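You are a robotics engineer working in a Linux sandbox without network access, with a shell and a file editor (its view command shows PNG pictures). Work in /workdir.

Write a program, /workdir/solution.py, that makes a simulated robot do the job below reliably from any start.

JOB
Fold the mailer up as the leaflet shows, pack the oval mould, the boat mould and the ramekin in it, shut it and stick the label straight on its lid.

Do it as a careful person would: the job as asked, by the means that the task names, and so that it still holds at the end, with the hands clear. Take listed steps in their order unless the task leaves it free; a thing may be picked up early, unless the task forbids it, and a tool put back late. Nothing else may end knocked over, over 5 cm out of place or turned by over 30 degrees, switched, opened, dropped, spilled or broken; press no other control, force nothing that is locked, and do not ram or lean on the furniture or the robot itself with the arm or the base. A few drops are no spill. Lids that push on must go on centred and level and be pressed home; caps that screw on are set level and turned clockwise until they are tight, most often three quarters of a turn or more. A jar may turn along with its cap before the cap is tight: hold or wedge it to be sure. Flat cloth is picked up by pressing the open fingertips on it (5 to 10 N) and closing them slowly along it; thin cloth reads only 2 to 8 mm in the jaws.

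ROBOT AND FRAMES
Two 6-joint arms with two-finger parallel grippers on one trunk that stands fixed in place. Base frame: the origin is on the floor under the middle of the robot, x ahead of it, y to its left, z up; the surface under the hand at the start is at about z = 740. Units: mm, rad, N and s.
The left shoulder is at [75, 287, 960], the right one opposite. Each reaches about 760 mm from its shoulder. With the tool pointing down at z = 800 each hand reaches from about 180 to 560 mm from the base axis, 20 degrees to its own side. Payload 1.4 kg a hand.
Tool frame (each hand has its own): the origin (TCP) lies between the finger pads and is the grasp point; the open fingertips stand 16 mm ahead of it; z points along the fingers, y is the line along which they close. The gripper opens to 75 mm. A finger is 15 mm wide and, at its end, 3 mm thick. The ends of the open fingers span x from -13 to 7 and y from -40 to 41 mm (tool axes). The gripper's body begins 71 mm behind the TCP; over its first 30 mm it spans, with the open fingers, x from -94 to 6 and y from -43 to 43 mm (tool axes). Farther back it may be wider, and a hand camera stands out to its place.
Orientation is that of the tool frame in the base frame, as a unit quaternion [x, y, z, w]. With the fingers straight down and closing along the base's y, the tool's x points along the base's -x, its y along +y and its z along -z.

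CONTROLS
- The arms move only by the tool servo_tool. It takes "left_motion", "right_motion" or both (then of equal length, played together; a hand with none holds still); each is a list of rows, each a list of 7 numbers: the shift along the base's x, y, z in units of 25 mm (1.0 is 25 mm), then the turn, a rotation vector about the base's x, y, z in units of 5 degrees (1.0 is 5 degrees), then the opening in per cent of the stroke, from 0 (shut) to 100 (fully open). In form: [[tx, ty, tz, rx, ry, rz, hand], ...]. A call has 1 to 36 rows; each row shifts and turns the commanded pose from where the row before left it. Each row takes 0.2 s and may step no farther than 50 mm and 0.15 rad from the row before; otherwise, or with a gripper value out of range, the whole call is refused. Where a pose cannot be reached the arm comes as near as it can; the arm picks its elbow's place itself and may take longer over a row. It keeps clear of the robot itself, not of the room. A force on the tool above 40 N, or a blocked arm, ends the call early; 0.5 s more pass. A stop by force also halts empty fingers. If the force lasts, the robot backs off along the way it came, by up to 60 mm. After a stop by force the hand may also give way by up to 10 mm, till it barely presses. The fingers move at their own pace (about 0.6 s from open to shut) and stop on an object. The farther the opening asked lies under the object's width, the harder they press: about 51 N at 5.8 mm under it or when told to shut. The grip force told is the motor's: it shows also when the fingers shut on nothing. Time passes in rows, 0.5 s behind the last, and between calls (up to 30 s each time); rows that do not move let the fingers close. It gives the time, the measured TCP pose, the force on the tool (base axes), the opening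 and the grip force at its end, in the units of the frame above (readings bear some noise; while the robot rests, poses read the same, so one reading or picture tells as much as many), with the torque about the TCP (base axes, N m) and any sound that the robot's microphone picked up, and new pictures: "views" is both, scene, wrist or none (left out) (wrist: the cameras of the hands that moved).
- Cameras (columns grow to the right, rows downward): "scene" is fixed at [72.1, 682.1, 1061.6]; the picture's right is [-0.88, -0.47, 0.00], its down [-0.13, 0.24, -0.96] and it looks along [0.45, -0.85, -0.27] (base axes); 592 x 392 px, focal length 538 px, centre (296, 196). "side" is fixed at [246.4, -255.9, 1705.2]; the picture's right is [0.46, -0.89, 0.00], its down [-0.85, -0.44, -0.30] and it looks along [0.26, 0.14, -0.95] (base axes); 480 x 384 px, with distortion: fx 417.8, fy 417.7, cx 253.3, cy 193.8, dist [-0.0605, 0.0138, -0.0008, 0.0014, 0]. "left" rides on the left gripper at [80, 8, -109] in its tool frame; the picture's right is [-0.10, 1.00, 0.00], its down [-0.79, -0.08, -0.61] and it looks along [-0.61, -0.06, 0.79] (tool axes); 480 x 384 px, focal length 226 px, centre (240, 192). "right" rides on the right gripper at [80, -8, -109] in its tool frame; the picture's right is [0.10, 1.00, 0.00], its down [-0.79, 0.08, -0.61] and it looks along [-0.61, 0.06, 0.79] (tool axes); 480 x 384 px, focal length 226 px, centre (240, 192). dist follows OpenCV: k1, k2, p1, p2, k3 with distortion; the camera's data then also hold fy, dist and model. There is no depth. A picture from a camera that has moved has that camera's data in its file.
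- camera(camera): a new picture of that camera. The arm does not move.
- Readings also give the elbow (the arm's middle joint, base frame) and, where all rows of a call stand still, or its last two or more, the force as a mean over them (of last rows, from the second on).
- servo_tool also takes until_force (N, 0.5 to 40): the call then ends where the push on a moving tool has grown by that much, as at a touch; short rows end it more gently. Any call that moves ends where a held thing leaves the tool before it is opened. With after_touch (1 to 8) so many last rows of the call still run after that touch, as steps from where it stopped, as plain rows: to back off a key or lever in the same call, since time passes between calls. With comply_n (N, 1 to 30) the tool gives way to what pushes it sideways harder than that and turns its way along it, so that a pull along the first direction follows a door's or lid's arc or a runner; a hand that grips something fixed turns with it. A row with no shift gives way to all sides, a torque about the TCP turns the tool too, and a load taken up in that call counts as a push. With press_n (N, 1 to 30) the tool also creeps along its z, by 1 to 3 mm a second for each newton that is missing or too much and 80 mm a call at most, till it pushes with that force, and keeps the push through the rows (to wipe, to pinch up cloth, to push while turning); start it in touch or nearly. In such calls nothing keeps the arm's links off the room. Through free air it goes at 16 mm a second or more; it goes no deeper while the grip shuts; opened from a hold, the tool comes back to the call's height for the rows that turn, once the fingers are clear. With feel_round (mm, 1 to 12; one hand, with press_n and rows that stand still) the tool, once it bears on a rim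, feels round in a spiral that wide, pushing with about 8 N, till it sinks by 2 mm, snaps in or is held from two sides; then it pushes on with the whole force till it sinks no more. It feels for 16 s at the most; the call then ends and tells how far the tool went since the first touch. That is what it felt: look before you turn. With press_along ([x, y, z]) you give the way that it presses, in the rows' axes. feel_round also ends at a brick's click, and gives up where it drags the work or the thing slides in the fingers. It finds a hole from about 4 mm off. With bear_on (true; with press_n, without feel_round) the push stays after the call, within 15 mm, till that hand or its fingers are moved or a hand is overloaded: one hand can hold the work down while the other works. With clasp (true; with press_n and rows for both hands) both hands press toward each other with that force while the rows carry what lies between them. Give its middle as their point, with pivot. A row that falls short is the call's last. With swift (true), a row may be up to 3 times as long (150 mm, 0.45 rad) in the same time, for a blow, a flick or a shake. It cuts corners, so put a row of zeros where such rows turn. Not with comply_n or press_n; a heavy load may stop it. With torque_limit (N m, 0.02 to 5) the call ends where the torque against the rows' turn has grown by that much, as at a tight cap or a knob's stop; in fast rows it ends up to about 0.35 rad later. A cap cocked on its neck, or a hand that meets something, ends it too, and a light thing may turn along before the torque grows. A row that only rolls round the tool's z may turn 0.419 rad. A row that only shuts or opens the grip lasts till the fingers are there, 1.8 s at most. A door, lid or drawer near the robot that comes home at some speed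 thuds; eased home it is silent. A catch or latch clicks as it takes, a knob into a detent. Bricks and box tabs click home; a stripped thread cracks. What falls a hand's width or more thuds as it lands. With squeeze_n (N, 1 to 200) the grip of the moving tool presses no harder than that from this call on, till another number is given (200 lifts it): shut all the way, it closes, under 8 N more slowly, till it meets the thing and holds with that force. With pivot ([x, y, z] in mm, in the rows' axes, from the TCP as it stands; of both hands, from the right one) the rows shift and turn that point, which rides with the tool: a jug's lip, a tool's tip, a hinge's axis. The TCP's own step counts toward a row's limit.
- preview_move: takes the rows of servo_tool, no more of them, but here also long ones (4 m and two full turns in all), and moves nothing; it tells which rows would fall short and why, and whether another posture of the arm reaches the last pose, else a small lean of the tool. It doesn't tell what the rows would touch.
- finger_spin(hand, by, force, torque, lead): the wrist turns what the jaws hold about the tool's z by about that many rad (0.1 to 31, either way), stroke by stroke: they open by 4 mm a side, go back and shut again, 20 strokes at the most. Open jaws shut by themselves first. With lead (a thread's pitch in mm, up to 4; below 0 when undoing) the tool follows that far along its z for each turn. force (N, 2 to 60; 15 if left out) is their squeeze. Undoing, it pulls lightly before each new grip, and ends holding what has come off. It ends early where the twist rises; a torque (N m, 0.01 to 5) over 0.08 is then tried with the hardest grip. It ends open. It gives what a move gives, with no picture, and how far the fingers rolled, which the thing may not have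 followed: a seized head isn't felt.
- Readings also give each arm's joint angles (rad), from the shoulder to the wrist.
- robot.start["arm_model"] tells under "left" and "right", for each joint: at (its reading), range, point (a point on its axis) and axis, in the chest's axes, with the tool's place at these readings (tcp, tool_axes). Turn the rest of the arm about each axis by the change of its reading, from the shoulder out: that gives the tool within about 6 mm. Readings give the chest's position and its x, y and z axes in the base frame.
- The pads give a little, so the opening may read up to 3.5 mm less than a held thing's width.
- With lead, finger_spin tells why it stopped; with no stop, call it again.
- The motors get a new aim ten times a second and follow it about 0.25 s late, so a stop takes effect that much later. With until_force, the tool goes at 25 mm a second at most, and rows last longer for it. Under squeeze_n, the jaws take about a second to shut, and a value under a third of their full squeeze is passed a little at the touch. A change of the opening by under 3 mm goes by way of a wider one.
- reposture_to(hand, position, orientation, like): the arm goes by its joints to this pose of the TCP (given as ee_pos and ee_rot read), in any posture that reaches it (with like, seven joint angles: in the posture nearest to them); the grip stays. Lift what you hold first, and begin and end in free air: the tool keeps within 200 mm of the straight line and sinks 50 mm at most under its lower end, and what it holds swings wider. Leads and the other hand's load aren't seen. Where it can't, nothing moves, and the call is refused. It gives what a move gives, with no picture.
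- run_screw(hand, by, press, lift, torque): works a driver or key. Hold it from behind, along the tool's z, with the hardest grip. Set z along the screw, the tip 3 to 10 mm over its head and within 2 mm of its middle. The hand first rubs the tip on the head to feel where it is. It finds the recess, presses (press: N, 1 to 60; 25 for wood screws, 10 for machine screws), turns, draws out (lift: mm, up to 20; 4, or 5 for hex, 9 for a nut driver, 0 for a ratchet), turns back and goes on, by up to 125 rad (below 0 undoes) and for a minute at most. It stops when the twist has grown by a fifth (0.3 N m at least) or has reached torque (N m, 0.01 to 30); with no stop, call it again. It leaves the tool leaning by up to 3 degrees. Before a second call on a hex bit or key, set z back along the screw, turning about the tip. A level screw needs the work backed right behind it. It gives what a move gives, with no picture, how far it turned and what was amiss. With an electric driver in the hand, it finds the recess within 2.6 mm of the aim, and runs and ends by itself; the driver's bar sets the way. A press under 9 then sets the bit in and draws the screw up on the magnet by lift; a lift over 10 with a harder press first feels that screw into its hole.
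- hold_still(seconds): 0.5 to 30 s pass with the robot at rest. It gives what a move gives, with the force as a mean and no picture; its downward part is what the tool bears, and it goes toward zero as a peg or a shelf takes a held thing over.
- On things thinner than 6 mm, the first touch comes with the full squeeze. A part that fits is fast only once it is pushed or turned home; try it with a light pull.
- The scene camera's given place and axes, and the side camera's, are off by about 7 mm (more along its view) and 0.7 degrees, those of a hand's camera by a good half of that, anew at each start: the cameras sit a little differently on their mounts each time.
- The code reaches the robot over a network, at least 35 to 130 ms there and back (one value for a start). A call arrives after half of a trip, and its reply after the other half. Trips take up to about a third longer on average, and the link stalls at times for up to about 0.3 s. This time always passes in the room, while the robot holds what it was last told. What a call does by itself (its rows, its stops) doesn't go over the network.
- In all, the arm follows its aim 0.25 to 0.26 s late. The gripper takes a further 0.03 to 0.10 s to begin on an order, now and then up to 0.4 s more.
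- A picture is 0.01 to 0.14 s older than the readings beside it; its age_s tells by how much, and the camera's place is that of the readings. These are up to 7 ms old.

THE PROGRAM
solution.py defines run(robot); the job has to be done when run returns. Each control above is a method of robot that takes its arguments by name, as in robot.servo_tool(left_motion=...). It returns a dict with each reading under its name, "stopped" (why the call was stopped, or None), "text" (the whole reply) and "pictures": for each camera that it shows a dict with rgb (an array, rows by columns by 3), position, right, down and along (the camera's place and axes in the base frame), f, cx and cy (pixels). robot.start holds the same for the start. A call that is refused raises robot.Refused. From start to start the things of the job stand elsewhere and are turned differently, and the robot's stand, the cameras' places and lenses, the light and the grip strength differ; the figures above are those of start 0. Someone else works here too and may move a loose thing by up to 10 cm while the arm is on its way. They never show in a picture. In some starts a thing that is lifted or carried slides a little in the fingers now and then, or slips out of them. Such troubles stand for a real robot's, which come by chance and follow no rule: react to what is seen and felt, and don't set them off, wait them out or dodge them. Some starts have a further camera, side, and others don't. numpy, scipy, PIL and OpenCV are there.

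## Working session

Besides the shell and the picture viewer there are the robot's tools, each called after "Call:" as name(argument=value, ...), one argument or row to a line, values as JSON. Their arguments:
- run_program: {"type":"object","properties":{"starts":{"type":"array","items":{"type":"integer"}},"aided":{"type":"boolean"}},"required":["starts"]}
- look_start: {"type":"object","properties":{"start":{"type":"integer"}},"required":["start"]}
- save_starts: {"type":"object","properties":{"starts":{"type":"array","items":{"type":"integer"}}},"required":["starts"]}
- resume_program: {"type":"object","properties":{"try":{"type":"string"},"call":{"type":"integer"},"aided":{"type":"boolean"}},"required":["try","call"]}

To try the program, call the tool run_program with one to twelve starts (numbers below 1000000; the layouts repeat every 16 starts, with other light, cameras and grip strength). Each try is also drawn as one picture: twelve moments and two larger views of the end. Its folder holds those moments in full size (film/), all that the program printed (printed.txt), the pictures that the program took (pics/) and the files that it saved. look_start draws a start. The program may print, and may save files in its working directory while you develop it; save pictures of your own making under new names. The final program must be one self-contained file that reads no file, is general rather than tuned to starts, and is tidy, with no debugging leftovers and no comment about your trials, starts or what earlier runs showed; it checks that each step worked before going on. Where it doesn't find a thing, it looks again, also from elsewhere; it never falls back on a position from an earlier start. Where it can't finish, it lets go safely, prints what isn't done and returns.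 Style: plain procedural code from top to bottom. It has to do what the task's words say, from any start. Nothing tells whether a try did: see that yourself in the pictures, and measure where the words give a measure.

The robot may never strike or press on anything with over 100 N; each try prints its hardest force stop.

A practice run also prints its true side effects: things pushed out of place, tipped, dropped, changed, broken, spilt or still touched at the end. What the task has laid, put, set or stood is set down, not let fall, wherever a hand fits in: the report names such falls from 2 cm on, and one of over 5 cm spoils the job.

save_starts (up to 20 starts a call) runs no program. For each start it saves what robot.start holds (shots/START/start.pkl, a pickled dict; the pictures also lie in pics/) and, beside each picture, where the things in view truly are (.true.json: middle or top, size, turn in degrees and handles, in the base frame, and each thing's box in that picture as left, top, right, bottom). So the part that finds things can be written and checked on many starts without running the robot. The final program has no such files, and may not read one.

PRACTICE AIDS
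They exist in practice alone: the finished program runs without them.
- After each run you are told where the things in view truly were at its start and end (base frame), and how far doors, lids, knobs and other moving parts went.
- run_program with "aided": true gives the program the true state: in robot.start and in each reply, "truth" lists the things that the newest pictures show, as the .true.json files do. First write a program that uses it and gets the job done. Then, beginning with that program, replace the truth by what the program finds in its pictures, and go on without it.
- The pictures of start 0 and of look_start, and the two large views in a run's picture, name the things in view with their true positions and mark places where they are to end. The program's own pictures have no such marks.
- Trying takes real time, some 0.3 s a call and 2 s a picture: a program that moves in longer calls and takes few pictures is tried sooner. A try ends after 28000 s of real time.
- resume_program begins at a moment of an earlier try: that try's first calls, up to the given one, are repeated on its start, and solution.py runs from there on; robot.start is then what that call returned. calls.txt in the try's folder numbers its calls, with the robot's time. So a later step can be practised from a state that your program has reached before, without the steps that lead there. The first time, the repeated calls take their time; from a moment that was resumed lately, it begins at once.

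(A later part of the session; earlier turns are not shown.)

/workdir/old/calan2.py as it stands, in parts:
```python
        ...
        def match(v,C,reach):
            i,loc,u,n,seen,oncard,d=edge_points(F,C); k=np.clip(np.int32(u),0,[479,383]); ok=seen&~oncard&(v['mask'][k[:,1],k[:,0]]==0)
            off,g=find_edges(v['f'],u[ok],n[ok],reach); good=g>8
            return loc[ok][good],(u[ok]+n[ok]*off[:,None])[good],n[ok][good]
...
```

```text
truly, at the start (base frame, mm): mailer middle [393.0, -22.0, 741.0], turned -92.0 degrees; oval mould middle [298.0, -469.0, 749.0], turned -139.0 degrees; mailer inside top [397.0, -22.0, 743.0], turned -92.0 degrees; boat mould middle [447.0, 225.0, 748.0], turned 81.0 degrees; ramekin middle [594.0, 95.0, 753.0], turned -46.0 degrees; label middle [503.0, -381.0, 815.0], turned -74.0 degrees; fluted gold cup middle [394.0, 450.0, 753.0], turned -154.0 degrees; plain silver cup middle [318.0, 450.0, 753.0], turned -154.0 degrees; fluted gold cup middle [394.0, 525.0, 753.0], turned -167.0 degrees; plain silver cup middle [318.0, 525.0, 753.0], turned -167.0 degrees; mailer right inner wall middle [386.0, -203.0, 741.0], turned to 0.0 degrees (shut 90.0, open 0.0); mailer right wall top middle [387.0, -171.0, 741.0], turned to 0.0 degrees (shut 90.0, open 0.0); fluted gold cup middle [394.0, 375.0, 753.0], turned -141.0 degrees; plain silver cup middle [318.0, 375.0, 753.0], turned -141.0 degrees; mailer right outer wall middle [388.0, -139.0, 741.0], turned to -0.0 degrees (shut 90.0, open 0.0); mailer right front ear middle [310.0, -126.0, 741.0], turned to -0.0 degrees (shut 90.0, open 0.0)
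truly, at the end (base frame, mm): mailer middle [398.0, -39.0, 741.0], turned -91.0 degrees; oval mould middle [392.0, 8.0, 752.0], turned -80.0 degrees; mailer inside top [402.0, -39.0, 743.0], turned -91.0 degrees; boat mould middle [391.0, -86.0, 751.0], turned 76.0 degrees; ramekin middle [412.0, -46.0, 754.0], turned 143.0 degrees; label middle [396.0, -59.0, 799.0], turned -91.0 degrees; mailer right wall top middle [397.0, -124.0, 800.0], turned to 86.3 degrees (shut 90.0, open 0.0); mailer right front ear middle [366.0, -123.0, 771.0], turned to 89.4 degrees (shut 90.0, open 0.0); mailer right outer wall middle [397.0, -127.0, 771.0], turned to 89.5 degrees (shut 90.0, open 0.0); mailer right lid wing middle [398.0, -115.0, 776.0], turned to 92.4 degrees (shut 90.0, open 0.0); mailer right inner wall middle [397.0, -120.0, 772.0], turned to 93.0 degrees (shut 90.0, open 0.0); plain silver cup middle [318.0, 300.0, 753.0], turned -128.0 degrees; mailer right back ear middle [426.0, -124.0, 769.0], turned to 89.5 degrees (shut 90.0, open 0.0); fluted gold cup middle [394.0, 300.0, 753.0], turned -128.0 degrees; mailer lid middle [399.0, -39.0, 797.0], turned to 91.3 degrees (shut 90.0, open 0.0); plain silver cup middle [318.0, 375.0, 753.0], turned -141.0 degrees
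truly, parts that move: mailer right inner wall turns from 90 (shut) to 0 (open) degrees: 0 at the start, 0 to 108.1 on the way, 93 at the end; mailer right wall top turns from 90 (shut) to 0 (open) degrees: 0 at the start, 0 to 99.2 on the way, 86.3 at the end; mailer right outer wall turns from 90 (shut) to 0 (open) degrees: -0 at the start, -0 to 90.4 on the way, 89.5 at the end; mailer right front ear turns from 90 (shut) to 0 (open) degrees: -0 at the start, -75.1 to 164.7 on the way, 89.4 at the end; mailer left front ear turns from 90 (shut) to 0 (open) degrees: -0 at the start, -75.1 to 164.7 on the way, 89.4 at the end; mailer left inner wall turns from 90 (shut) to 0 (open) degrees: -0 at the start, -0.1 to 107.8 on the way, 84.9 at the end; mailer left wall top turns from 90 (shut) to 0 (open) degrees: -0 at the start, -0 to 99.3 on the way, 94.4 at the end; mailer left outer wall turns from 90 (shut) to 0 (open) degrees: -0 at the start, -0.2 to 90.5 on the way, 89.5 at the end

start 87: the program ran to its end; ended at 1172 s after 688 calls; force stops 0; side effects: none; picture: runs/110_start87/film.png
truly, at the start (base frame, mm): mailer middle [430.0, -10.0, 741.0], turned -94.0 degrees; oval mould middle [424.0, -350.0, 749.0], turned 65.0 degrees; mailer inside top [434.0, -10.0, 743.0], turned -94.0 degrees; boat mould middle [415.0, 253.0, 748.0], turned -109.0 degrees; ramekin middle [595.0, 158.0, 751.0], turned -118.0 degrees; label middle [545.0, -293.0, 815.0], turned -79.0 degrees; mailer left front ear middle [359.0, 103.0, 741.0], turned to -0.0 degrees (shut 90.0, open 0.0); mailer front wall middle [350.0, -4.0, 741.0], turned to 0.0 degrees (shut 90.0, open 0.0); mailer left outer wall middle [438.0, 107.0, 741.0], turned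 to -0.0 degrees (shut 90.0, open 0.0); mailer right inner wall middle [416.0, -191.0, 741.0], turned to -0.0 degrees (shut 90.0, open 0.0); mailer right wall top middle [418.0, -159.0, 741.0], turned to -0.0 degrees (shut 90.0, open 0.0); mailer right front ear middle [342.0, -111.0, 741.0], turned to -0.0 degrees (shut 90.0, open 0.0); mailer left wall top middle [441.0, 140.0, 741.0], turned to -0.0 degrees (shut 90.0, open 0.0); mailer right outer wall middle [421.0, -127.0, 741.0], turned to -0.0 degrees (shut 90.0, open 0.0); mailer left inner wall middle [443.0, 171.0, 741.0], turned to -0.0 degrees (shut 90.0, open 0.0); mailer left back ear middle [517.0, 91.0, 741.0], turned to 0.0 degrees (shut 90.0, open 0.0)
truly, at the end (base frame, mm): mailer middle [371.0, 33.0, 741.0], turned -88.0 degrees; oval mould middle [363.0, 78.0, 752.0], turned 104.0 degrees; mailer inside top [375.0, 33.0, 743.0], turned -88.0 degrees; boat mould middle [371.0, -14.0, 751.0], turned -106.0 degrees; ramekin middle [383.0, 27.0, 754.0], turned 104.0 degrees; label middle [369.0, 11.0, 799.0], turned -88.0 degrees; mailer left wall top middle [368.0, 118.0, 799.0], turned to 94.1 degrees (shut 90.0, open 0.0); mailer left front ear middle [337.0, 117.0, 771.0], turned to 89.4 degrees (shut 90.0, open 0.0); mailer left outer wall middle [368.0, 122.0, 771.0], turned to 89.5 degrees (shut 90.0, open 0.0); mailer left lid wing middle [369.0, 109.0, 776.0], turned to 92.0 degrees (shut 90.0, open 0.0); mailer left inner wall middle [368.0, 114.0, 771.0], turned to 85.1 degrees (shut 90.0, open 0.0); mailer left back ear middle [396.0, 119.0, 769.0], turned to 89.5 degrees (shut 90.0, open 0.0); plain silver cup middle [368.0, 350.0, 753.0], turned -128.0 degrees; mailer right wall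 top middle [375.0, -52.0, 799.0], turned to 93.5 degrees (shut 90.0, open 0.0); mailer right front ear middle [343.0, -53.0, 771.0], turned to 89.4 degrees (shut 90.0, open 0.0); mailer right outer wall middle [375.0, -55.0, 771.0], turned to 89.5 degrees (shut 90.0, open 0.0)
truly, parts that move: mailer left front ear turns from 90 (shut) to 0 (open) degrees: -0 at the start, -78.9 to 164.4 on the way, 89.4 at the end; mailer front wall turns from 90 (shut) to 0 (open) degrees: 0 at the start, -0.1 to 161.4 on the way, 85.1 at the end; mailer left outer wall turns from 90 (shut) to 0 (open) degrees: -0 at the start, -0.2 to 90.5 on the way, 89.5 at the end; mailer right inner wall turns from 90 (shut) to 0 (open) degrees: -0 at the start, -0 to 102.6 on the way, 85.8 at the end; mailer right wall top turns from 90 (shut) to 0 (open) degrees: -0 at the start, -0 to 98.6 on the way, 93.5 at the end; mailer right front ear turns from 90 (shut) to 0 (open) degrees: -0 at the start, -78.9 to 164.3 on the way, 89.4 at the end; mailer left wall top turns from 90 (shut) to 0 (open) degrees: -0 at the start, -0 to 98.4 on the way, 94.1 at the end; mailer right outer wall turns from 90 (shut) to 0 (open) degrees: -0 at the start, -0 to 90.3 on the way, 89.5 at the end

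start 88: the program ran to its end; ended at 1219 s after 694 calls; force stops 0; side effects: none; picture: runs/110_start88/film.png
truly, at the start (base frame, mm): mailer middle [275.0, -117.0, 741.0], turned -90.0 degrees; oval mould middle [281.0, -426.0, 749.0], turned -66.0 degrees; mailer inside top [279.0, -117.0, 743.0], turned -90.0 degrees; boat mould middle [511.0, 170.0, 748.0], turned 128.0 degrees; ramekin middle [419.0, 116.0, 751.0], turned -2.0 degrees; label middle [448.0, -364.0, 815.0], turned -71.0 degrees; mailer left outer wall middle [275.0, 1.0, 741.0], turned to -0.0 degrees (shut 90.0, open 0.0); mailer left wall top middle [275.0, 33.0, 741.0], turned to -0.0 degrees (shut 90.0, open 0.0); mailer left inner wall middle [275.0, 65.0, 741.0], turned to -0.0 degrees (shut 90.0, open 0.0); mailer left front ear middle [196.0, -10.0, 741.0], turned to -0.0 degrees (shut 90.0, open 0.0); mailer left back ear middle [354.0, -9.0, 741.0], turned to 0.0 degrees (shut 90.0, open 0.0); mailer front wall middle [195.0, -117.0, 741.0], turned to -0.0 degrees (shut 90.0, open 0.0); mailer back wall middle [356.0, -116.0, 741.0], turned to -0.0 degrees (shut 90.0, open 0.0); mailer left lid wing middle [435.0, -18.0, 741.0], turned to 0.0 degrees (shut 90.0, open 0.0); mailer right outer wall middle [276.0, -234.0, 741.0], turned to -0.0 degrees (shut 90.0, open 0.0); mailer right back ear middle [355.0, -224.0, 741.0], turned to 0.0 degrees (shut 90.0, open 0.0)
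truly, at the end (base frame, mm): mailer middle [385.0, -36.0, 741.0], turned -93.0 degrees; oval mould middle [387.0, 10.0, 752.0], turned -89.0 degrees; mailer inside top [389.0, -36.0, 743.0], turned -93.0 degrees; boat mould middle [380.0, -83.0, 751.0], turned 68.0 degrees; label middle [382.0, -57.0, 799.0], turned -93.0 degrees; mailer right wall top middle [381.0, -121.0, 799.0], turned to 92.3 degrees (shut 90.0, open 0.0); mailer right front ear middle [349.0, -120.0, 771.0], turned to 89.4 degrees (shut 90.0, open 0.0); mailer right outer wall middle [381.0, -125.0, 771.0], turned to 89.5 degrees (shut 90.0, open 0.0); mailer right lid wing middle [382.0, -112.0, 776.0], turned to 92.6 degrees (shut 90.0, open 0.0); mailer right inner wall middle [381.0, -118.0, 771.0], turned to 87.0 degrees (shut 90.0, open 0.0); fluted gold cup middle [344.0, 300.0, 753.0], turned -128.0 degrees; mailer right back ear middle [409.0, -123.0, 769.0], turned to 89.5 degrees (shut 90.0, open 0.0); plain silver cup middle [268.0, 300.0, 753.0], turned -128.0 degrees; mailer lid middle [385.0, -36.0, 797.0], turned to 91.3 degrees (shut 90.0, open 0.0); mailer left wall top middle [389.0, 49.0, 799.0], turned to 93.6 degrees (shut 90.0, open 0.0); mailer left front ear middle [357.0, 50.0, 771.0], turned to 89.4 degrees (shut 90.0, open 0.0)
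truly, parts that move: mailer left outer wall turns from 90 (shut) to 0 (open) degrees: -0 at the start, -0.2 to 90.5 on the way, 89.5 at the end; mailer left wall top turns from 90 (shut) to 0 (open) degrees: -0 at the start, -0 to 98.7 on the way, 93.6 at the end; mailer left inner wall turns from 90 (shut) to 0 (open) degrees: -0 at the start, -0 to 109 on the way, 85.7 at the end; mailer left front ear turns from 90 (shut) to 0 (open) degrees: -0 at the start, -72.8 to 164.4 on the way, 89.4 at the end; mailer left back ear turns from 90 (shut) to 0 (open) degrees: 0 at the start, -77.5 to 172 on the way, 89.5 at the end; mailer front wall turns from 90 (shut) to 0 (open) degrees: -0 at the start, -0 to 159.8 on the way, 84.7 at the end; mailer back wall turns from 90 (shut) to 0 (open) degrees: -0 at the start, -0 to 162.4 on the way, 91.3 at the end; mailer left lid wing turns from 90 (shut) to 0 (open) degrees: 0 at the start, -2 to 172 on the way, 91.8 at the end

start 89: the program ran to its end; ended at 1278 s after 717 calls; force stops 0; side effects: none; picture: runs/110_start89/film.png
truly, at the start (base frame, mm): mailer middle [419.0, -167.0, 741.0], turned -55.0 degrees; oval mould middle [400.0, -396.0, 749.0], turned -60.0 degrees; mailer inside top [422.0, -165.0, 743.0], turned -55.0 degrees; boat mould middle [394.0, 113.0, 748.0], turned -74.0 degrees; ramekin middle [522.0, 109.0, 751.0], turned -141.0 degrees; label middle [581.0, -469.0, 815.0], turned -108.0 degrees; mailer left inner wall middle [315.0, -18.0, 741.0], turned to -0.0 degrees (shut 90.0, open 0.0); mailer front wall middle [353.0, -213.0, 741.0], turned to 0.0 degrees (shut 90.0, open 0.0); mailer left wall top middle [333.0, -44.0, 741.0], turned to -0.0 degrees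 (shut 90.0, open 0.0); mailer left outer wall middle [352.0, -70.0, 741.0], turned to -0.0 degrees (shut 90.0, open 0.0); mailer right front ear middle [415.0, -300.0, 741.0], turned to -0.0 degrees (shut 90.0, open 0.0); mailer left front ear middle [292.0, -124.0, 741.0], turned to -0.0 degrees (shut 90.0, open 0.0); mailer left back ear middle [423.0, -34.0, 741.0], turned to 0.0 degrees (shut 90.0, open 0.0); mailer right outer wall middle [486.0, -264.0, 741.0], turned to -0.0 degrees (shut 90.0, open 0.0); mailer right wall top middle [504.0, -290.0, 741.0], turned to -0.0 degrees (shut 90.0, open 0.0); mailer left lid wing middle [494.0, 5.0, 741.0], turned to 0.0 degrees (shut 90.0, open 0.0)
truly, at the end (base frame, mm): mailer middle [388.0, -46.0, 741.0], turned -92.0 degrees; oval mould middle [388.0, 0.0, 752.0], turned -81.0 degrees; mailer inside top [392.0, -46.0, 743.0], turned -92.0 degrees; ramekin middle [401.0, -58.0, 754.0], turned 164.0 degrees; label middle [382.0, -67.0, 799.0], turned -92.0 degrees; mailer right wall top middle [385.0, -131.0, 800.0], turned to 86.1 degrees (shut 90.0, open 0.0); mailer right front ear middle [354.0, -130.0, 771.0], turned to 89.4 degrees (shut 90.0, open 0.0); mailer right outer wall middle [385.0, -135.0, 771.0], turned to 89.5 degrees (shut 90.0, open 0.0); plain silver cup middle [368.0, 250.0, 753.0], turned -128.0 degrees; mailer right lid wing middle [386.0, -122.0, 776.0], turned to 91.8 degrees (shut 90.0, open 0.0); mailer right inner wall middle [385.0, -127.0, 772.0], turned to 93.2 degrees (shut 90.0, open 0.0); mailer right back ear middle [414.0, -132.0, 769.0], turned to 89.5 degrees (shut 90.0, open 0.0); plain silver cup middle [368.0, 325.0, 753.0], turned -141.0 degrees; fluted gold cup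 middle [444.0, 250.0, 753.0], turned -128.0 degrees; mailer lid middle [388.0, -46.0, 797.0], turned to 91.3 degrees (shut 90.0, open 0.0); mailer left wall top middle [390.0, 39.0, 799.0], turned to 93.8 degrees (shut 90.0, open 0.0)
truly, parts that move: mailer left inner wall turns from 90 (shut) to 0 (open) degrees: -0 at the start, -0.1 to 108.6 on the way, 85.5 at the end; mailer front wall turns from 90 (shut) to 0 (open) degrees: 0 at the start, 0 to 161.1 on the way, 85 at the end; mailer left wall top turns from 90 (shut) to 0 (open) degrees: -0 at the start, -0 to 99 on the way, 93.8 at the end; mailer left outer wall turns from 90 (shut) to 0 (open) degrees: -0 at the start, -0.2 to 90.5 on the way, 89.5 at the end; mailer right front ear turns from 90 (shut) to 0 (open) degrees: -0 at the start, -77.8 to 164.7 on the way, 89.4 at the end; mailer left front ear turns from 90 (shut) to 0 (open) degrees: -0 at the start, -77.8 to 165.4 on the way, 89.4 at the end; mailer left back ear turns from 90 (shut) to 0 (open) degrees: 0 at the start, -56.1 to 172 on the way, 89.5 at the end; mailer right outer wall turns from 90 (shut) to 0 (open) degrees: -0 at the start, -0.1 to 90.3 on the way, 89.5 at the end

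start 90: the program ran to its end; ended at 1156 s after 674 calls; force stops 1, the hardest at 40 N; side effects: none; picture: runs/110_start90/film.png
truly, at the start (base frame, mm): mailer middle [479.0, 9.0, 741.0], turned -100.0 degrees; oval mould middle [430.0, -268.0, 749.0], turned 3.0 degrees; mailer inside top [483.0, 8.0, 743.0], turned -100.0 degrees; boat mould middle [490.0, 304.0, 748.0], turned -69.0 degrees; ramekin middle [614.0, 239.0, 751.0], turned 30.0 degrees; label middle [553.0, -331.0, 815.0], turned -79.0 degrees; mailer right front ear middle [383.0, -83.0, 741.0], turned to -0.0 degrees (shut 90.0, open 0.0); mailer right inner wall middle [448.0, -170.0, 741.0], turned to -0.0 degrees (shut 90.0, open 0.0); mailer right wall top middle [453.0, -139.0, 741.0], turned to -0.0 degrees (shut 90.0, open 0.0); mailer left front ear middle [420.0, 128.0, 741.0], turned to -0.0 degrees (shut 90.0, open 0.0); mailer right outer wall middle [459.0, -107.0, 741.0], turned to -0.0 degrees (shut 90.0, open 0.0); mailer front wall middle [400.0, 23.0, 741.0], turned to 0.0 degrees (shut 90.0, open 0.0); mailer right back ear middle [538.0, -111.0, 741.0], turned to 0.0 degrees (shut 90.0, open 0.0); mailer left outer wall middle [499.0, 124.0, 741.0], turned to -0.0 degrees (shut 90.0, open 0.0); mailer left wall top middle [505.0, 156.0, 741.0], turned to -0.0 degrees (shut 90.0, open 0.0); mailer left inner wall middle [510.0, 187.0, 741.0], turned to -0.0 degrees (shut 90.0, open 0.0)
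truly, at the end (base frame, mm): mailer middle [394.0, 7.0, 741.0], turned -91.0 degrees; oval mould middle [395.0, 53.0, 752.0], turned 98.0 degrees; mailer inside top [398.0, 7.0, 743.0], turned -91.0 degrees; boat mould middle [389.0, -41.0, 751.0], turned -103.0 degrees; ramekin middle [412.0, 0.0, 754.0], turned -67.0 degrees; label middle [395.0, -12.0, 800.0], turned -91.0 degrees; mailer right wall top middle [393.0, -78.0, 800.0], turned to 87.8 degrees (shut 90.0, open 0.0); mailer left wall top middle [396.0, 92.0, 799.0], turned to 94.3 degrees (shut 90.0, open 0.0); mailer right front ear middle [361.0, -78.0, 771.0], turned to 89.4 degrees (shut 90.0, open 0.0); mailer right outer wall middle [392.0, -82.0, 771.0], turned to 89.5 degrees (shut 90.0, open 0.0); mailer left front ear middle [364.0, 93.0, 771.0], turned to 89.4 degrees (shut 90.0, open 0.0); mailer right inner wall middle [393.0, -75.0, 772.0], turned to 91.5 degrees (shut 90.0, open 0.0); mailer right lid wing middle [394.0, -69.0, 776.0], turned to 91.7 degrees (shut 90.0, open 0.0); mailer left outer wall middle [396.0, 95.0, 771.0], turned to 89.5 degrees (shut 90.0, open 0.0); mailer left lid wing middle [397.0, 83.0, 776.0], turned to 91.6 degrees (shut 90.0, open 0.0); mailer left inner wall middle [396.0, 88.0, 771.0], turned to 85.0 degrees (shut 90.0, open 0.0)
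truly, parts that move: mailer right front ear turns from 90 (shut) to 0 (open) degrees: -0 at the start, -78.9 to 164.5 on the way, 89.4 at the end; mailer right inner wall turns from 90 (shut) to 0 (open) degrees: -0 at the start, -0.1 to 109 on the way, 91.5 at the end; mailer right wall top turns from 90 (shut) to 0 (open) degrees: -0 at the start, -0 to 98.7 on the way, 87.8 at the end; mailer left front ear turns from 90 (shut) to 0 (open) degrees: -0 at the start, -78.9 to 164.8 on the way, 89.4 at the end; mailer right outer wall turns from 90 (shut) to 0 (open) degrees: -0 at the start, -0 to 90.3 on the way, 89.5 at the end; mailer front wall turns from 90 (shut) to 0 (open) degrees: 0 at the start, 0 to 161.5 on the way, 84.9 at the end; mailer right back ear turns from 90 (shut) to 0 (open) degrees: 0 at the start, -68.4 to 172 on the way, 89.5 at the end; mailer left outer wall turns from 90 (shut) to 0 (open) degrees: -0 at the start, -0.2 to 90.5 on the way, 89.5 at the end

start 91: the program ran to its end; ended at 1167 s after 663 calls; force stops 0; side effects: none; picture: runs/110_start91/film.png
truly, at the start (base frame, mm): mailer middle [427.0, -25.0, 741.0], turned -90.0 degrees; oval mould middle [450.0, -374.0, 749.0], turned -26.0 degrees; mailer inside top [431.0, -25.0, 743.0], turned -90.0 degrees; boat mould middle [470.0, 304.0, 748.0], turned 167.0 degrees; ramekin middle [577.0, 300.0, 751.0], turned 129.0 degrees; label middle [524.0, -355.0, 815.0], turned -90.0 degrees; mailer right front ear middle [348.0, -132.0, 741.0], turned to -0.0 degrees (shut 90.0, open 0.0); mailer right wall top middle [427.0, -174.0, 741.0], turned to -0.0 degrees (shut 90.0, open 0.0); mailer right outer wall middle [427.0, -142.0, 741.0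], turned to -0.0 degrees (shut 90.0, open 0.0); mailer right inner wall middle [427.0, -206.0, 741.0], turned to -0.0 degrees (shut 90.0, open 0.0); mailer front wall middle [347.0, -24.0, 741.0], turned to -0.0 degrees (shut 90.0, open 0.0); mailer right back ear middle [506.0, -132.0, 741.0], turned to 0.0 degrees (shut 90.0, open 0.0); plain silver cup middle [418.0, 475.0, 753.0], turned -141.0 degrees; plain silver cup middle [418.0, 400.0, 753.0], turned -128.0 degrees; plain silver cup middle [418.0, 550.0, 753.0], turned -154.0 degrees; mailer back wall middle [508.0, -25.0, 741.0], turned to -0.0 degrees (shut 90.0, open 0.0)
truly, at the end (base frame, mm): mailer middle [392.0, 10.0, 741.0], turned -92.0 degrees; oval mould middle [394.0, 55.0, 752.0], turned 100.0 degrees; mailer inside top [396.0, 9.0, 743.0], turned -92.0 degrees; boat mould middle [388.0, -39.0, 751.0], turned 74.0 degrees; ramekin middle [407.0, 2.0, 754.0], turned 30.0 degrees; label middle [389.0, -11.0, 799.0], turned -92.0 degrees; mailer right wall top middle [388.0, -76.0, 800.0], turned to 84.4 degrees (shut 90.0, open 0.0); mailer left wall top middle [395.0, 95.0, 799.0], turned to 94.6 degrees (shut 90.0, open 0.0); mailer right front ear middle [357.0, -74.0, 771.0], turned to 89.4 degrees (shut 90.0, open 0.0); mailer left front ear middle [364.0, 96.0, 771.0], turned to 89.4 degrees (shut 90.0, open 0.0); mailer right outer wall middle [388.0, -79.0, 771.0], turned to 89.5 degrees (shut 90.0, open 0.0); mailer right inner wall middle [389.0, -72.0, 772.0], turned to 94.9 degrees (shut 90.0, open 0.0); mailer right lid wing middle [390.0, -67.0, 776.0], turned to 92.3 degrees (shut 90.0, open 0.0); mailer left outer wall middle [395.0, 98.0, 771.0], turned to 89.5 degrees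 (shut 90.0, open 0.0); mailer left lid wing middle [395.0, 86.0, 776.0], turned to 92.5 degrees (shut 90.0, open 0.0); mailer left inner wall middle [395.0, 91.0, 771.0], turned to 84.7 degrees (shut 90.0, open 0.0)
truly, parts that move: mailer right front ear turns from 90 (shut) to 0 (open) degrees: -0 at the start, -74.4 to 164.4 on the way, 89.4 at the end; mailer right wall top turns from 90 (shut) to 0 (open) degrees: -0 at the start, -0 to 99.2 on the way, 84.4 at the end; mailer right outer wall turns from 90 (shut) to 0 (open) degrees: -0 at the start, -0 to 90.4 on the way, 89.5 at the end; mailer right inner wall turns from 90 (shut) to 0 (open) degrees: -0 at the start, -0.1 to 107.3 on the way, 94.9 at the end; mailer front wall turns from 90 (shut) to 0 (open) degrees: -0 at the start, -0 to 160.1 on the way, 85.7 at the end; mailer right back ear turns from 90 (shut) to 0 (open) degrees: 0 at the start, -69.9 to 172 on the way, 89.5 at the end; mailer back wall turns from 90 (shut) to 0 (open) degrees: -0 at the start, -0 to 161.5 on the way, 91.3 at the end; mailer left front ear turns from 90 (shut) to 0 (open) degrees: -0 at the start, -74.4 to 165 on the way, 89.4 at the end
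```

```bash
cd /workdir; cat sum.sh; ./sum.sh 110 | cut -c1-220; grep -h "skew\|near" runs/110_*/out.txt | awk '{print $2}' | sort | uniq -c; grep "STOP\|LEANT\|CLIP\|UNREACH\|NOTE" runs/110_*/out.txt | cut -c1-170 | head -40
```

```text
#!/bin/bash
# short summary of the newest run(s)
n=${1:-$(ls /workdir/runs | tail -1 | cut -c1-3)}
for d in /workdir/runs/${n}_*; do echo "== $(basename $d): $(grep ' MARK _' $d/out.txt | tail -1) | $(grep -h 'Error' $d/out.txt | tail -1 | cut -c1-100) | $(grep ' END' $d/out.txt) | stops $(grep -c 'STOP.*force' $d/out.txt) notes $(grep -c NOTE $d/out.txt)"; done
== 110_start80: 708 MARK _stick_label |  | 710 END real 1215 cpu 41 sim 1212.9 | stops 0 notes 0
== 110_start81: 718 MARK _stick_label |  | 720 END real 1285 cpu 41 sim 1249.5 | stops 0 notes 0
== 110_start82: 736 MARK _stick_label |  | 738 END real 1331 cpu 36 sim 1263.7 | stops 1 notes 0
== 110_start83: 687 MARK _stick_label |  | 689 END real 1195 cpu 40 sim 1178.6 | stops 0 notes 1
== 110_start84: 769 MARK _stick_label |  | 771 END real 1290 cpu 41 sim 1323.7 | stops 0 notes 0
== 110_start85: 675 MARK _stick_label |  | 677 END real 1238 cpu 38 sim 1210.7 | stops 0 notes 0
== 110_start86: 720 MARK _stick_label |  | 722 END real 1274 cpu 39 sim 1226.6 | stops 0 notes 0
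== 110_start87: 686 MARK _stick_label |  | 688 END real 1174 cpu 40 sim 1172.3 | stops 0 notes 0
== 110_start88: 692 MARK _stick_label |  | 694 END real 1213 cpu 38 sim 1218.9 | stops 0 notes 0
== 110_start89: 715 MARK _stick_label |  | 717 END real 1231 cpu 44 sim 1277.9 | stops 0 notes 0
== 110_start90: 672 MARK _stick_label |  | 674 END real 1178 cpu 34 sim 1156.5 | stops 1 notes 0
== 110_start91: 661 MARK _stick_label |  | 663 END real 1157 cpu 36 sim 1167.4 | stops 0 notes 0
     94 near
     12 skew
runs/110_start80/out.txt:308 STOP stopped in row 1 (left hand): the held thing left the tool; the commanded pose is now the 
runs/110_start80/out.txt:363 STOP stopped in row 8 (right hand): the held thing left the tool; the commanded pose is now the
runs/110_start80/out.txt:643 STOP stopped in row 2 (right hand): the held thing left the tool; the commanded pose is now the
runs/110_start80/out.txt:648 STOP stopped in row 7 (left hand): the held thing left the tool; the commanded pose is now the 
runs/110_start81/out.txt:276 STOP stopped in row 8 (left hand): the held thing left the tool; the commanded pose is now the 
runs/110_start81/out.txt:282 STOP stopped in row 1 (left hand): the held thing left the tool; the commanded pose is now the 
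runs/110_start81/out.txt:329 STOP stopped in row 8 (right hand): the held thing left the tool; the commanded pose is now the
runs/110_start81/out.txt:330 STOP stopped in row 2 (right hand): the held thing left the tool; the commanded pose is now the
runs/110_start81/out.txt:657 STOP stopped in row 6 (left hand): the held thing left the tool; the commanded pose is now the 
runs/110_start82/out.txt:108 STOP stopped in row 2 (right hand): the force on the tool passed its limit at 40 N (the reading
runs/110_start82/out.txt:270 STOP stopped in row 8 (left hand): the held thing left the tool; the commanded pose is now the 
runs/110_start82/out.txt:319 STOP stopped in row 8 (right hand): the held thing left the tool; the commanded pose is now the
runs/110_start83/out.txt:301 STOP stopped in row 8 (left hand): the held thing left the tool; the commanded pose is now the 
runs/110_start83/out.txt:349 STOP stopped in row 8 (right hand): the held thing left the tool; the commanded pose is now the
runs/110_start83/out.txt:627 STOP stopped in row 8 (left hand): the held thing left the tool; the commanded pose is now the 
runs/110_start83/out.txt:672 NOTE right row 3 (row 3: the arm would meet the other arm; short by 3.0 mm and 0.017 rad)
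runs/110_start84/out.txt:318 STOP stopped in row 8 (left hand): the held thing left the tool; the commanded pose is now the 
runs/110_start84/out.txt:367 STOP stopped in row 8 (right hand): the held thing left the tool; the commanded pose is now the
runs/110_start85/out.txt:327 STOP stopped in row 1 (right hand): the held thing left the tool; the commanded pose is now the
runs/110_start87/out.txt:312 STOP stopped in row 8 (left hand): the held thing left the tool; the commanded pose is now the 
runs/110_start87/out.txt:354 STOP stopped in row 8 (right hand): the held thing left the tool; the commanded pose is now the
runs/110_start87/out.txt:616 STOP stopped in row 2 (right hand): the held thing left the tool; the commanded pose is now the
runs/110_start87/out.txt:617 STOP stopped in row 3 (left hand): the held thing left the tool; the commanded pose is now the 
runs/110_start88/out.txt:280 STOP stopped in row 8 (left hand): the held thing left the tool; the commanded pose is now the 
runs/110_start88/out.txt:291 STOP stopped in row 1 (left hand): the held thing left the tool; the commanded pose is now the 
runs/110_start88/out.txt:334 STOP stopped in row 8 (right hand): the held thing left the tool; the commanded pose is now the
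runs/110_start89/out.txt:363 STOP stopped in row 8 (right hand): the held thing left the tool; the commanded pose is now the
runs/110_start90/out.txt:106 STOP stopped in row 3 (right hand): the force on the tool passed its limit at 40 N (the reading
runs/110_start90/out.txt:275 STOP stopped in row 8 (left hand): the held thing left the tool; the commanded pose is now the 
runs/110_start90/out.txt:276 STOP stopped in row 2 (left hand): the held thing left the tool; the commanded pose is now the 
runs/110_start90/out.txt:287 STOP stopped in row 1 (left hand): the held thing left the tool; the commanded pose is now the 
```

View /workdir/runs/110_start85/film.png

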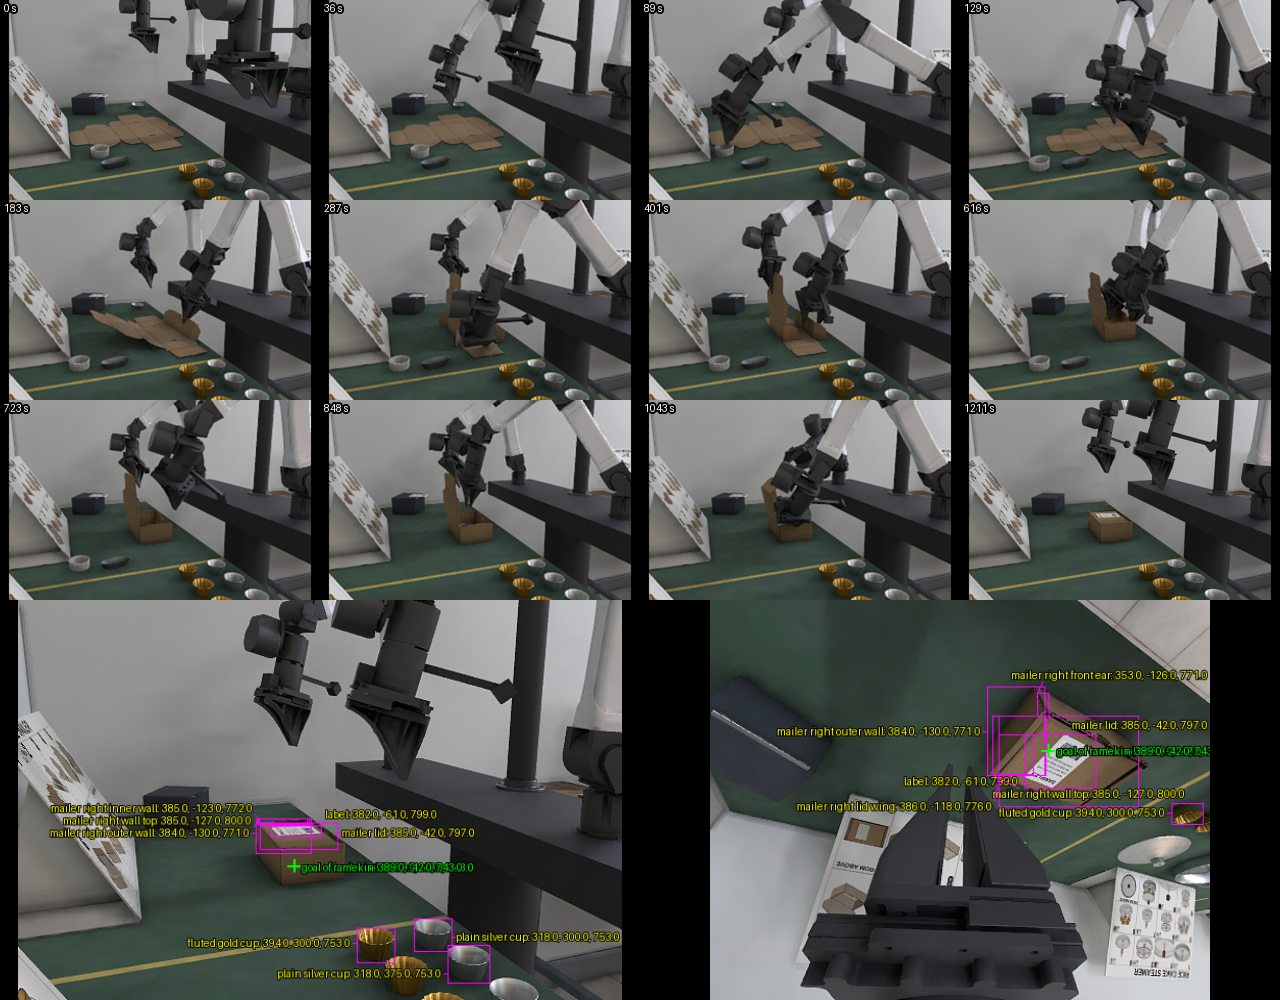

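```bash
cd /workdir && cat dev.py; ls runs/110_start85 | head -20; awk '$1>=103&&$1<=112' runs/110_start82/out.txt | cut -c1-170;  awk '$1>=102&&$1<=110' runs/110_start90/out.txt | cut -c1-170; grep -h "skew\| label \[\|trim" runs/110_*/out.txt | cut -c1-60 | paste - - -
```

```text
import sys,pickle,os,builtins,time,traceback
import numpy as np, devlog, core
np.set_printoptions(precision=1,suppress=True,linewidth=200)
R=[None]; SEEN={}
def short(n): return n[7:].replace('left ','L').replace('right ','R').replace('front ear','fear').replace('back ear','bear').replace(' wall','').replace('wall ','').replace('lid wing','wing').replace('tuck ','')
def truth():
    t=R[0].last.get('truth') or []
    return ' '.join(f"{short(a['name'])}={a['now']:.0f}" for a in sorted(t,key=lambda a:short(a['name'])) if 'now' in a and abs(SEEN.get(a['name'],0)-a['now'])>1.5 and not SEEN.update({a['name']:a['now']}))+' '+' '.join(f"@{a['centre']} {a['yaw']+90:.0f} t{a['tilt']}" for a in t if a['name']=='mailer')
def P(*a): print(*a,truth())
def mark(name):
    pickle.dump((R[0].n,{k:v for k,v in core.S.items() if k not in('views','view')}),open(f'mark_{name}.pkl','wb')); print('MARK',name)
def launch(robot,fn,resume=None):
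    robot=devlog.Proxy(robot); R[0]=robot; f=open('out.txt','w'); t0=time.time()
    builtins.print=lambda *a,**k:(f.write(' '.join(map(str,(robot.n,)+a))+'\n'),f.flush())
    for m in list(sys.modules.values()):
        if getattr(m,'__file__','') and str(m.__file__).startswith('/workdir/') and hasattr(m,'mark'): m.mark=mark; m.note=P
    watch()
    if resume:
        robot.n,s=pickle.load(open(resume,'rb')); core.S.update(s)
    else: core.begin(robot.start)
    try: fn(robot)
    except Exception: print(traceback.format_exc())
    mark('end'); print('END real',round(time.time()-t0),'cpu',round(time.process_time()),'sim',robot.last.get('time_s'))
def watch():
    import room
    play=core.play
    def watched(robot,tracks,*a,**k):
        if 'first' in core.S:
            for h,t in tracks.items():
                q=core.joints(h); least={}
                for T,w,F in t[::2]+t[-1:]:
                    q=core.ik(h,T,q)[0]
                    for n,g in room.room_gap(h,q,w,6,True).items(): least[n]=min(least.get(n,99),g)
                near={n:g for n,g in least.items() if g<6 and n not in('box','lid','table')}
                if near: print('NEAR',h,near)
        return play(robot,tracks,*a,**k)
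    for m in list(sys.modules.values()):
        if str(getattr(m,'__file__','')).startswith('/workdir/') and getattr(m,'play',None) is play: m.play=watched
calls.txt
film
film.png
held.pkl
held.png
log.pkl
mark__fold_ears.pkl
mark__fold_sides.pkl
mark__fold_walls.pkl
mark__fold_wings.pkl
mark__pack_moulds.pkl
mark__prefold.pkl
mark__prepare.pkl
mark__shut_lid.pkl
mark__stick_label.pkl
mark_back.pkl
mark_bearL.pkl
mark_bearR.pkl
mark_boat.pkl
mark_cal.pkl
103 more 109 r 39 N 4.5 [-9.7, 4.3, 4.1] front=108 @[394.0, -10.0, 741.0] -3 t0
104 more 114 r 41 N 7.5 [-0.2, -5.1, -3.1] front=111 @[394.0, -10.0, 741.0] -3 t0
105 more 129 r 52 N 7.5 [-9.0, 5.0, 3.6] front=128 @[395.0, -10.0, 741.0] -3 t0
106 more 139 r 55 N 7.5 [-7.7, 3.9, 8.2] Lfear=-9 Rfear=-9 front=140 @[395.0, -10.0, 741.0] -4 t0
107 more 144 r 55 N 7.5 [-8.3, 3.7, 10.9] Lfear=-20 Rfear=-20 front=144 @[395.0, -10.0, 741.0] -4 t0
108 STOP stopped in row 2 (right hand): the force on the tool passed its limit at 40 N (the reading
109 more 144 r 57 N 7.5 [-1.9, 0.6, 4.5] Lfear=-25 Rfear=-25 @[396.0, -10.0, 741.0] -4 t0
110 more 148 r 53 N 10.5 [-2.7, 0.3, 16.8] Lfear=-32 Rfear=-32 front=148 @[396.0, -10.0, 741.0] -4 t0
111 more 155 r 53 N 10.5 [-5.3, 2.2, 12.9] Lfear=-59 Rfear=-59 front=156 @[396.0, -10.0, 741.0] -4 t0
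112 more 159 r 52 N 10.5 [-5.4, 2.7, 13.8] Lfear=-74 Rfear=-74 front=160 @[396.0, -10.0, 741.0] -4 t0
102 more 124 r 44 N 4.5 [-9.8, 3.2, 3.2] front=128 @[379.0, 6.0, 741.0] 0 t0
103 more 132 r 45 N 4.5 [-9.5, 3.0, 4.8] front=135 @[380.0, 6.0, 741.0] -1 t0
104 more 136 r 46 N 4.5 [-9.4, 3.1, 7.7] Lfear=-7 Rfear=-7 front=138 @[380.0, 7.0, 741.0] -1 t0
105 more 138 r 46 N 4.5 [-8.3, 2.4, 8.2] Lfear=-11 Rfear=-11 @[381.0, 7.0, 741.0] -1 t0
106 STOP stopped in row 3 (right hand): the force on the tool passed its limit at 40 N (the reading
107 more 139 r 46 N 7.5 [-1.6, 1.1, 4.2] Lfear=-15 Rfear=-15 front=142 @[382.0, 7.0, 741.0] -2 t0
108 more 142 r 48 N 10.5 [-8.4, 2.6, 13.8] Lfear=-22 Rfear=-22 front=145 @[382.0, 7.0, 741.0] -2 t0
109 more 145 r 48 N 13.5 [-9.7, 1.2, 16.5] Lfear=-32 Rfear=-32 front=148 @[382.0, 7.0, 741.0] -2 t0
110 more 151 r 47 N 16.5 [-8.6, 1.2, 15.9] Lfear=-63 Rfear=-63 front=157 @[383.0, 7.0, 741.0] -2 t0
655 skew -30	688 trim [2.7 4.6] 1.8666774429460329	708 label [2.1 0.5] -0.9714040639168638
664 skew -30	693 trim [ 4.8 -3. ] 0.15065470405349363	718 label [ 2. -5.] -0.436338653734125
679 skew -30	714 trim [ 1.6 -0.6] -0.056655501612256534	736 label [-4.1 -3. ] -0.5837543370195826
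634 skew -30	662 trim [ 2.3 -4.5] 0.6210670977530056	687 label [-2.8 -4.2] -0.6521552457406355
717 skew -30	750 trim [ 6.6 -6.2] 0.189873485918372	769 label [ 0.5 -4.1] -0.08156390118249265
623 skew -30	655 trim [2.3 0.5] 0.5152644890096154	675 label [-2.9 -2.1] 0.0921955758911814
663 skew -30	696 trim [4.1 3.5] 1.3395392027095316	720 label [-2.2 -1.7] -0.8779911002736058
628 skew -26	665 trim [-0.1  0.7] -0.27867406265314904	686 label [-3.6 -4.3] -0.30141858840449276
639 skew -30	670 trim [4.9 2.5] 1.66391904796528	692 label [ 1.  -2.1] -1.2972513362295064
664 skew -30	694 trim [ 0.8 -1.5] 0.5163932225308485	715 label [-4.5 -3.3] -0.6840796657823064
616 skew -30	650 trim [ 2.2 -3.7] 0.6389182580962768	672 label [-0.  -4.1] -0.8274838350177994
610 skew -26	640 trim [ 1.8 -2.1] 0.5038484620780385	661 label [-2.3 -4.1] -0.18781584554065847
```

```bash
cd /workdir && for s in 85 82 83 80; do echo == $s; grep "Rtop=\|Rinner=\|MARK \(sideR\|_pack\|_fold_wings\|strip\|shut\)\|click" runs/110_start$s/out.txt | awk '/MARK sideL/{f=1}1' | tail -22 | sed 's/@\[.*//' | cut -c1-150; done
```

```text
== 85
269 rolled front=87.1 back=88.0 lid~0.6 Router=16 Rtop=2 back=88 
285 (9.7, 9.9) [ 1.  74.9 17.4] 9.3 3.1 ['click'] Ltop=84.6 Linner=95.8 Linner=96 Ltop=85 
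288 off [ 2.1 66.7 81.8] 24.4 0.0 ['click'] Ltop=85.1 Linner=94.1 Linner=94 
289 seat [ 2.7 60.8 48.4] ['click'] Linner=87 Ltop=93 
290 off ['click']  
314 60 [ -5.1 146.4  89.7] front=87.3 back~87.7 lid~-0.1 Rinner=7 Router=51 Rtop=8 
322 under [ -5.2 196.4  24.8] Rinner=1 Router=28 Rtop=1 
323 side [ -5.2  94.3 110.2] front=87.2 back~87.7 lid~-0.1 Rinner=6 Router=83 Rtop=6 
324 over [-8.  39.  61.1] [-7.6 35.4 66.1] Rfear=89 Rinner=12 Router=89 Rtop=79 
325 down [-0.4 54.8 30. ] 32.5 1.2 [] Rtop=98.4 Rinner=47.7 Rinner=48 Rtop=98 
326 tuck [ 1.2 75.7 29.2] 9.0 26.0 [] Rtop=67.5 Rinner=112.5 Rinner=112 Rtop=68 
328 (9.7, 9.0) [ 1.3 76.6 25.8] 10.6 4.5 [] Rtop=70.5 Rinner=107.3 Rinner=107 Rtop=70 
332 (10.0, 10.4) [ 2.4 75.8 28.4] 10.5 4.8 [] Rtop=70.3 Rinner=108.1  
336 (9.7, 9.1) [-2.5 77.5 25. ] 9.5 4.4 ['click'] Rtop=80.3 Rinner=100.0 Rinner=100 Rtop=80 
339 off [ 3.  72.  87.9] 24.7 0.1 ['click'] Rtop=80.7 Rinner=98.5  
340 seat [-3.7 62.2 50.5] ['click'] Rinner=98 
341 off ['click']  
347 MARK sideR
493 MARK _pack_moulds
555 MARK _fold_wings
576 MARK strip
623 MARK shut
== 82
316 side [ -7.5  93.3 107.7] front=86.4 back~90.1 lid~-3.7 Rfear=88 Rinner=6 Rtop=6 
317 over [-8.  39.  61.1] [-6.6 36.2 62.9] Rinner=12 Router=90 Rtop=82 
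318 down [ 2.1 55.7 28.9] 30.7 1.0 [] Rtop=98.6 Rinner=49.0 Rfear=92 Rinner=49 Rtop=99 
320 tuck [ 3.9 76.6 28.7] 10.4 2.8 [] Rtop=70.4 Rinner=107.6 Rfear=90 Rinner=108 Rtop=70 
322 (9.7, 10.5) [ 2.7 75.1 23. ] 10.8 5.0 [] Rtop=70.4 Rinner=107.6  
326 (9.4, 8.9) [-3.4 80.8 18.1] 9.0 5.3 [] Rtop=70.7 Rinner=109.4 Rinner=109 
330 (9.7, 9.0) [-2.6 77.9 18.6] 13.3 1.1 [] Rtop=70.2 Rinner=108.1  
334 (10.0, 10.1) [-1.6 80.1 20.7] 10.1 3.0 [] Rtop=70.3 Rinner=108.4  
338 (10.0, 10.3) [-0.4 78.3 21.1] 10.4 3.2 [] Rtop=70.3 Rinner=108.2  
342 (10.0, 10.0) [-2.1 78.2 19.4] 10.2 3.8 [] Rtop=70.0 Rinner=108.7  
346 (10.0, 9.4) [-3.9 77.7 18.9] 13.2 1.8 [] Rtop=70.2 Rinner=107.2 Rinner=107 
350 (10.3, 10.2) [-2.8 80.2 18.8] 10.5 2.8 [] Rtop=70.2 Rinner=108.5  
354 (10.3, 10.7) [-5.6 80.2 14.2] 10.2 0.2 [] Rtop=75.8 Rinner=104.4 Rinner=104 Rtop=76 
358 (10.0, 9.9) [-9.5 80.2 13.7] 9.9 0.6 ['click'] Rtop=81.2 Rinner=99.1 Rinner=99 Rtop=81 
361 off [-1.1 68.6 81.9] 25.2 0.2 ['click'] Rtop=80.7 Rinner=98.5  
362 seat [-3.6 62.1 48.2] ['click'] Rinner=97 
363 off ['click']  
369 MARK sideR
550 MARK _pack_moulds
613 MARK _fold_wings
631 MARK strip
679 MARK shut
== 83
287 rolled front=87.2 back=89.5 lid~-1.2 Router=15 Rtop=2 
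307 (10.0, 9.5) [-4.  77.5 17.6] 9.5 1.6 ['click'] Ltop=81.7 Linner=98.6 Linner=99 Ltop=82 
310 off [-0.4 69.9 86.9] 25.3 0.0 ['click'] Ltop=81.2 Linner=98.0  
311 seat [-3.6 61.6 50.6] ['click'] Linner=95 Ltop=84 
312 off ['click']  
336 under [ -5.9 171.5  67.1] Rinner=2 Router=6 
337 60 [ -4.9 145.1  90.8] front=88.2 back~89.2 lid~-1.8 Rinner=8 Router=49 Rtop=9 
345 under [ -4.  196.4  25.5] Rinner=1 Router=27 Rtop=1 
346 side [ -6.3  94.9 105.8] front=86.9 back~89.1 lid~-1.8 Rinner=6 Router=82 Rtop=6 
347 over [-8.  39.  61.1] [-6.7 38.1 61. ] Rfear=89 Rinner=12 Router=87 Rtop=89 front=86 
348 down [ 1.1 57.3 26.2] 30.7 0.9 [] Rtop=98.1 Rinner=53.1 Rfear=93 Rinner=53 Router=90 Rtop=98 
350 tuck [ 2.5 80.1 26.2] 8.8 19.9 [] Rtop=69.3 Rinner=110.8 Rfear=90 Rinner=111 Rtop=69 
351 (9.7, 8.8) [ 0.  77.  23.4] 10.9 5.5 [] Rtop=70.5 Rinner=107.3 Rinner=107 
355 (10.0, 9.4) [-5.2 79.8 15.5] 9.4 1.0 ['click'] Rtop=82.0 Rinner=98.3 Rinner=98 Rtop=82 
358 off [-1.5 72.7 84.6] 24.6 0.0 ['click'] Rtop=81.6 Rinner=97.6  
359 seat [-1.6 63.2 51.2] ['click'] Rinner=96 Rtop=84 
360 off ['click']  
366 MARK sideR
502 MARK _pack_moulds
563 MARK _fold_wings
583 MARK strip
634 MARK shut
== 80
313 (9.7, 9.8) [-6.2 80.2 16. ] 9.8 1.9 ['click'] Ltop=82.2 Linner=98.2 Linner=98 Ltop=82 
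316 off [-1.6 72.6 84.3] 24.9 0.0 ['click'] Ltop=81.7 Linner=97.5  
317 seat [-1.4 63.7 50.2] ['click'] Linner=93 Ltop=87 
318 off ['click']  
350 under [ -4.2 172.2  68.1] Rinner=2 Router=8 
351 60 [ -4.1 145.7  91.5] front=87.4 back~90.5 lid~-4.7 Rinner=6 Router=52 Rtop=7 
359 under [ -2.6 196.5  25.8] Rinner=1 Router=27 Rtop=1 
360 side [ -8.   96.4 104. ] front=86.7 back~90.4 lid~-4.7 Rfear=88 Rinner=6 Rtop=6 
361 over [-8.  39.  61.1] [-7.5 38.2 62.3] Rinner=11 Router=90 Rtop=86 
362 down [ 1.4 55.8 26.2] 32.7 1.1 [] Rtop=98.9 Rinner=49.9 Rfear=91 Rinner=50 Rtop=99 
364 tuck [ 2.8 77.5 25.9] 10.6 2.7 [] Rtop=70.3 Rinner=108.0 Rinner=108 Rtop=70 
366 (9.7, 10.6) [ 1.5 77.5 21.9] 11.0 4.9 [] Rtop=70.3 Rinner=108.0  
370 (9.4, 9.9) [-3.9 80.3 16.6] 9.9 1.2 ['click'] Rtop=81.1 Rinner=99.2 Rinner=99 Rtop=81 
373 off [-0.3 74.2 85.2] 24.5 0.0 ['click'] Rtop=80.6 Rinner=98.6  
374 seat [ 1.3 63.  49.9] ['click'] Rinner=84 Rtop=95 
375 off ['click']  
381 MARK sideR
523 MARK _pack_moulds
588 MARK _fold_wings
607 MARK strip
645 [-15.2 -12.   75.1] [-23.2  -9.5  65.6] [-71.9  -8.9  74.3] 49.4 flap=88.1 lid=91.3 back~85.1 [-0.3 86.4 56.9] Rtop=93 flap=88 lid=91 
655 MARK shut
```

```bash
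cd /workdir && cat > t48.py <<'E'
import glob,re,collections,sys
c=collections.Counter(); rows=[]
for f in sorted(glob.glob('runs/%s*/out.txt'%(sys.argv[1] if len(sys.argv)>1 else '1[01][0458]'))):
    n=None
    for l in open(f):
        if re.match(r'\d+ tuck ',l): n=0
        m=re.match(r'\d+ \(([\d.]+), ([\d.]+)\) \[(.*?)\] ([\d.]+) ([\d.]+) (\[.*?\])',l)
        if m and n is not None: n+=1; rows.append((float(m[1]),float(m[2]),*map(float,m[3].split()),float(m[4]),float(m[5]),'click' in m[6],n))
        if re.match(r'\d+ seat ',l): c[n]+=1; n=None
print(sorted(c.items()))
import numpy as np
a=np.array(rows)
for k,name,bins in((0,'w',[0,9.2,9.5,9.8,10.1,10.4,20]),(1,'width',[0,8.8,9.1,9.4,9.7,10,10.3,10.6,20]),(4,'z',[0,14,16,18,20,22,24,26,40]),(3,'y',[0,74,76,78,80,82,99]),(8,'n',[1,2,3,4,6,9,20])):
    print(name,[(lo,int(s.sum()),round(float(a[s,7].mean()),2)) for lo,hi in zip(bins,bins[1:]) if (s:=(a[:,k]>=lo)&(a[:,k]<hi)).any()])
E
python3 t48.py
```

```text
[(0, 1), (1, 26), (2, 34), (3, 9), (10, 1), (11, 1)]
w [(0, 2, 0.5), (9.2, 22, 0.68), (9.5, 94, 0.45), (9.8, 17, 0.47), (10.1, 4, 0.25), (10.4, 3, 0.0)]
width [(0, 2, 0.0), (8.8, 14, 0.14), (9.1, 18, 0.83), (9.4, 30, 0.87), (9.7, 17, 0.88), (10, 25, 0.24), (10.3, 20, 0.1), (10.6, 16, 0.06)]
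z [(0, 11, 0.82), (14, 13, 0.77), (16, 18, 0.78), (18, 33, 0.42), (20, 18, 0.44), (22, 21, 0.24), (24, 17, 0.35), (26, 11, 0.09)]
y [(0, 11, 0.09), (74, 36, 0.25), (76, 52, 0.6), (78, 31, 0.61), (80, 12, 0.58)]
n [(1, 71, 0.35), (2, 45, 0.71), (3, 11, 0.73), (4, 4, 0.0), (6, 6, 0.0), (9, 5, 0.4)]
```

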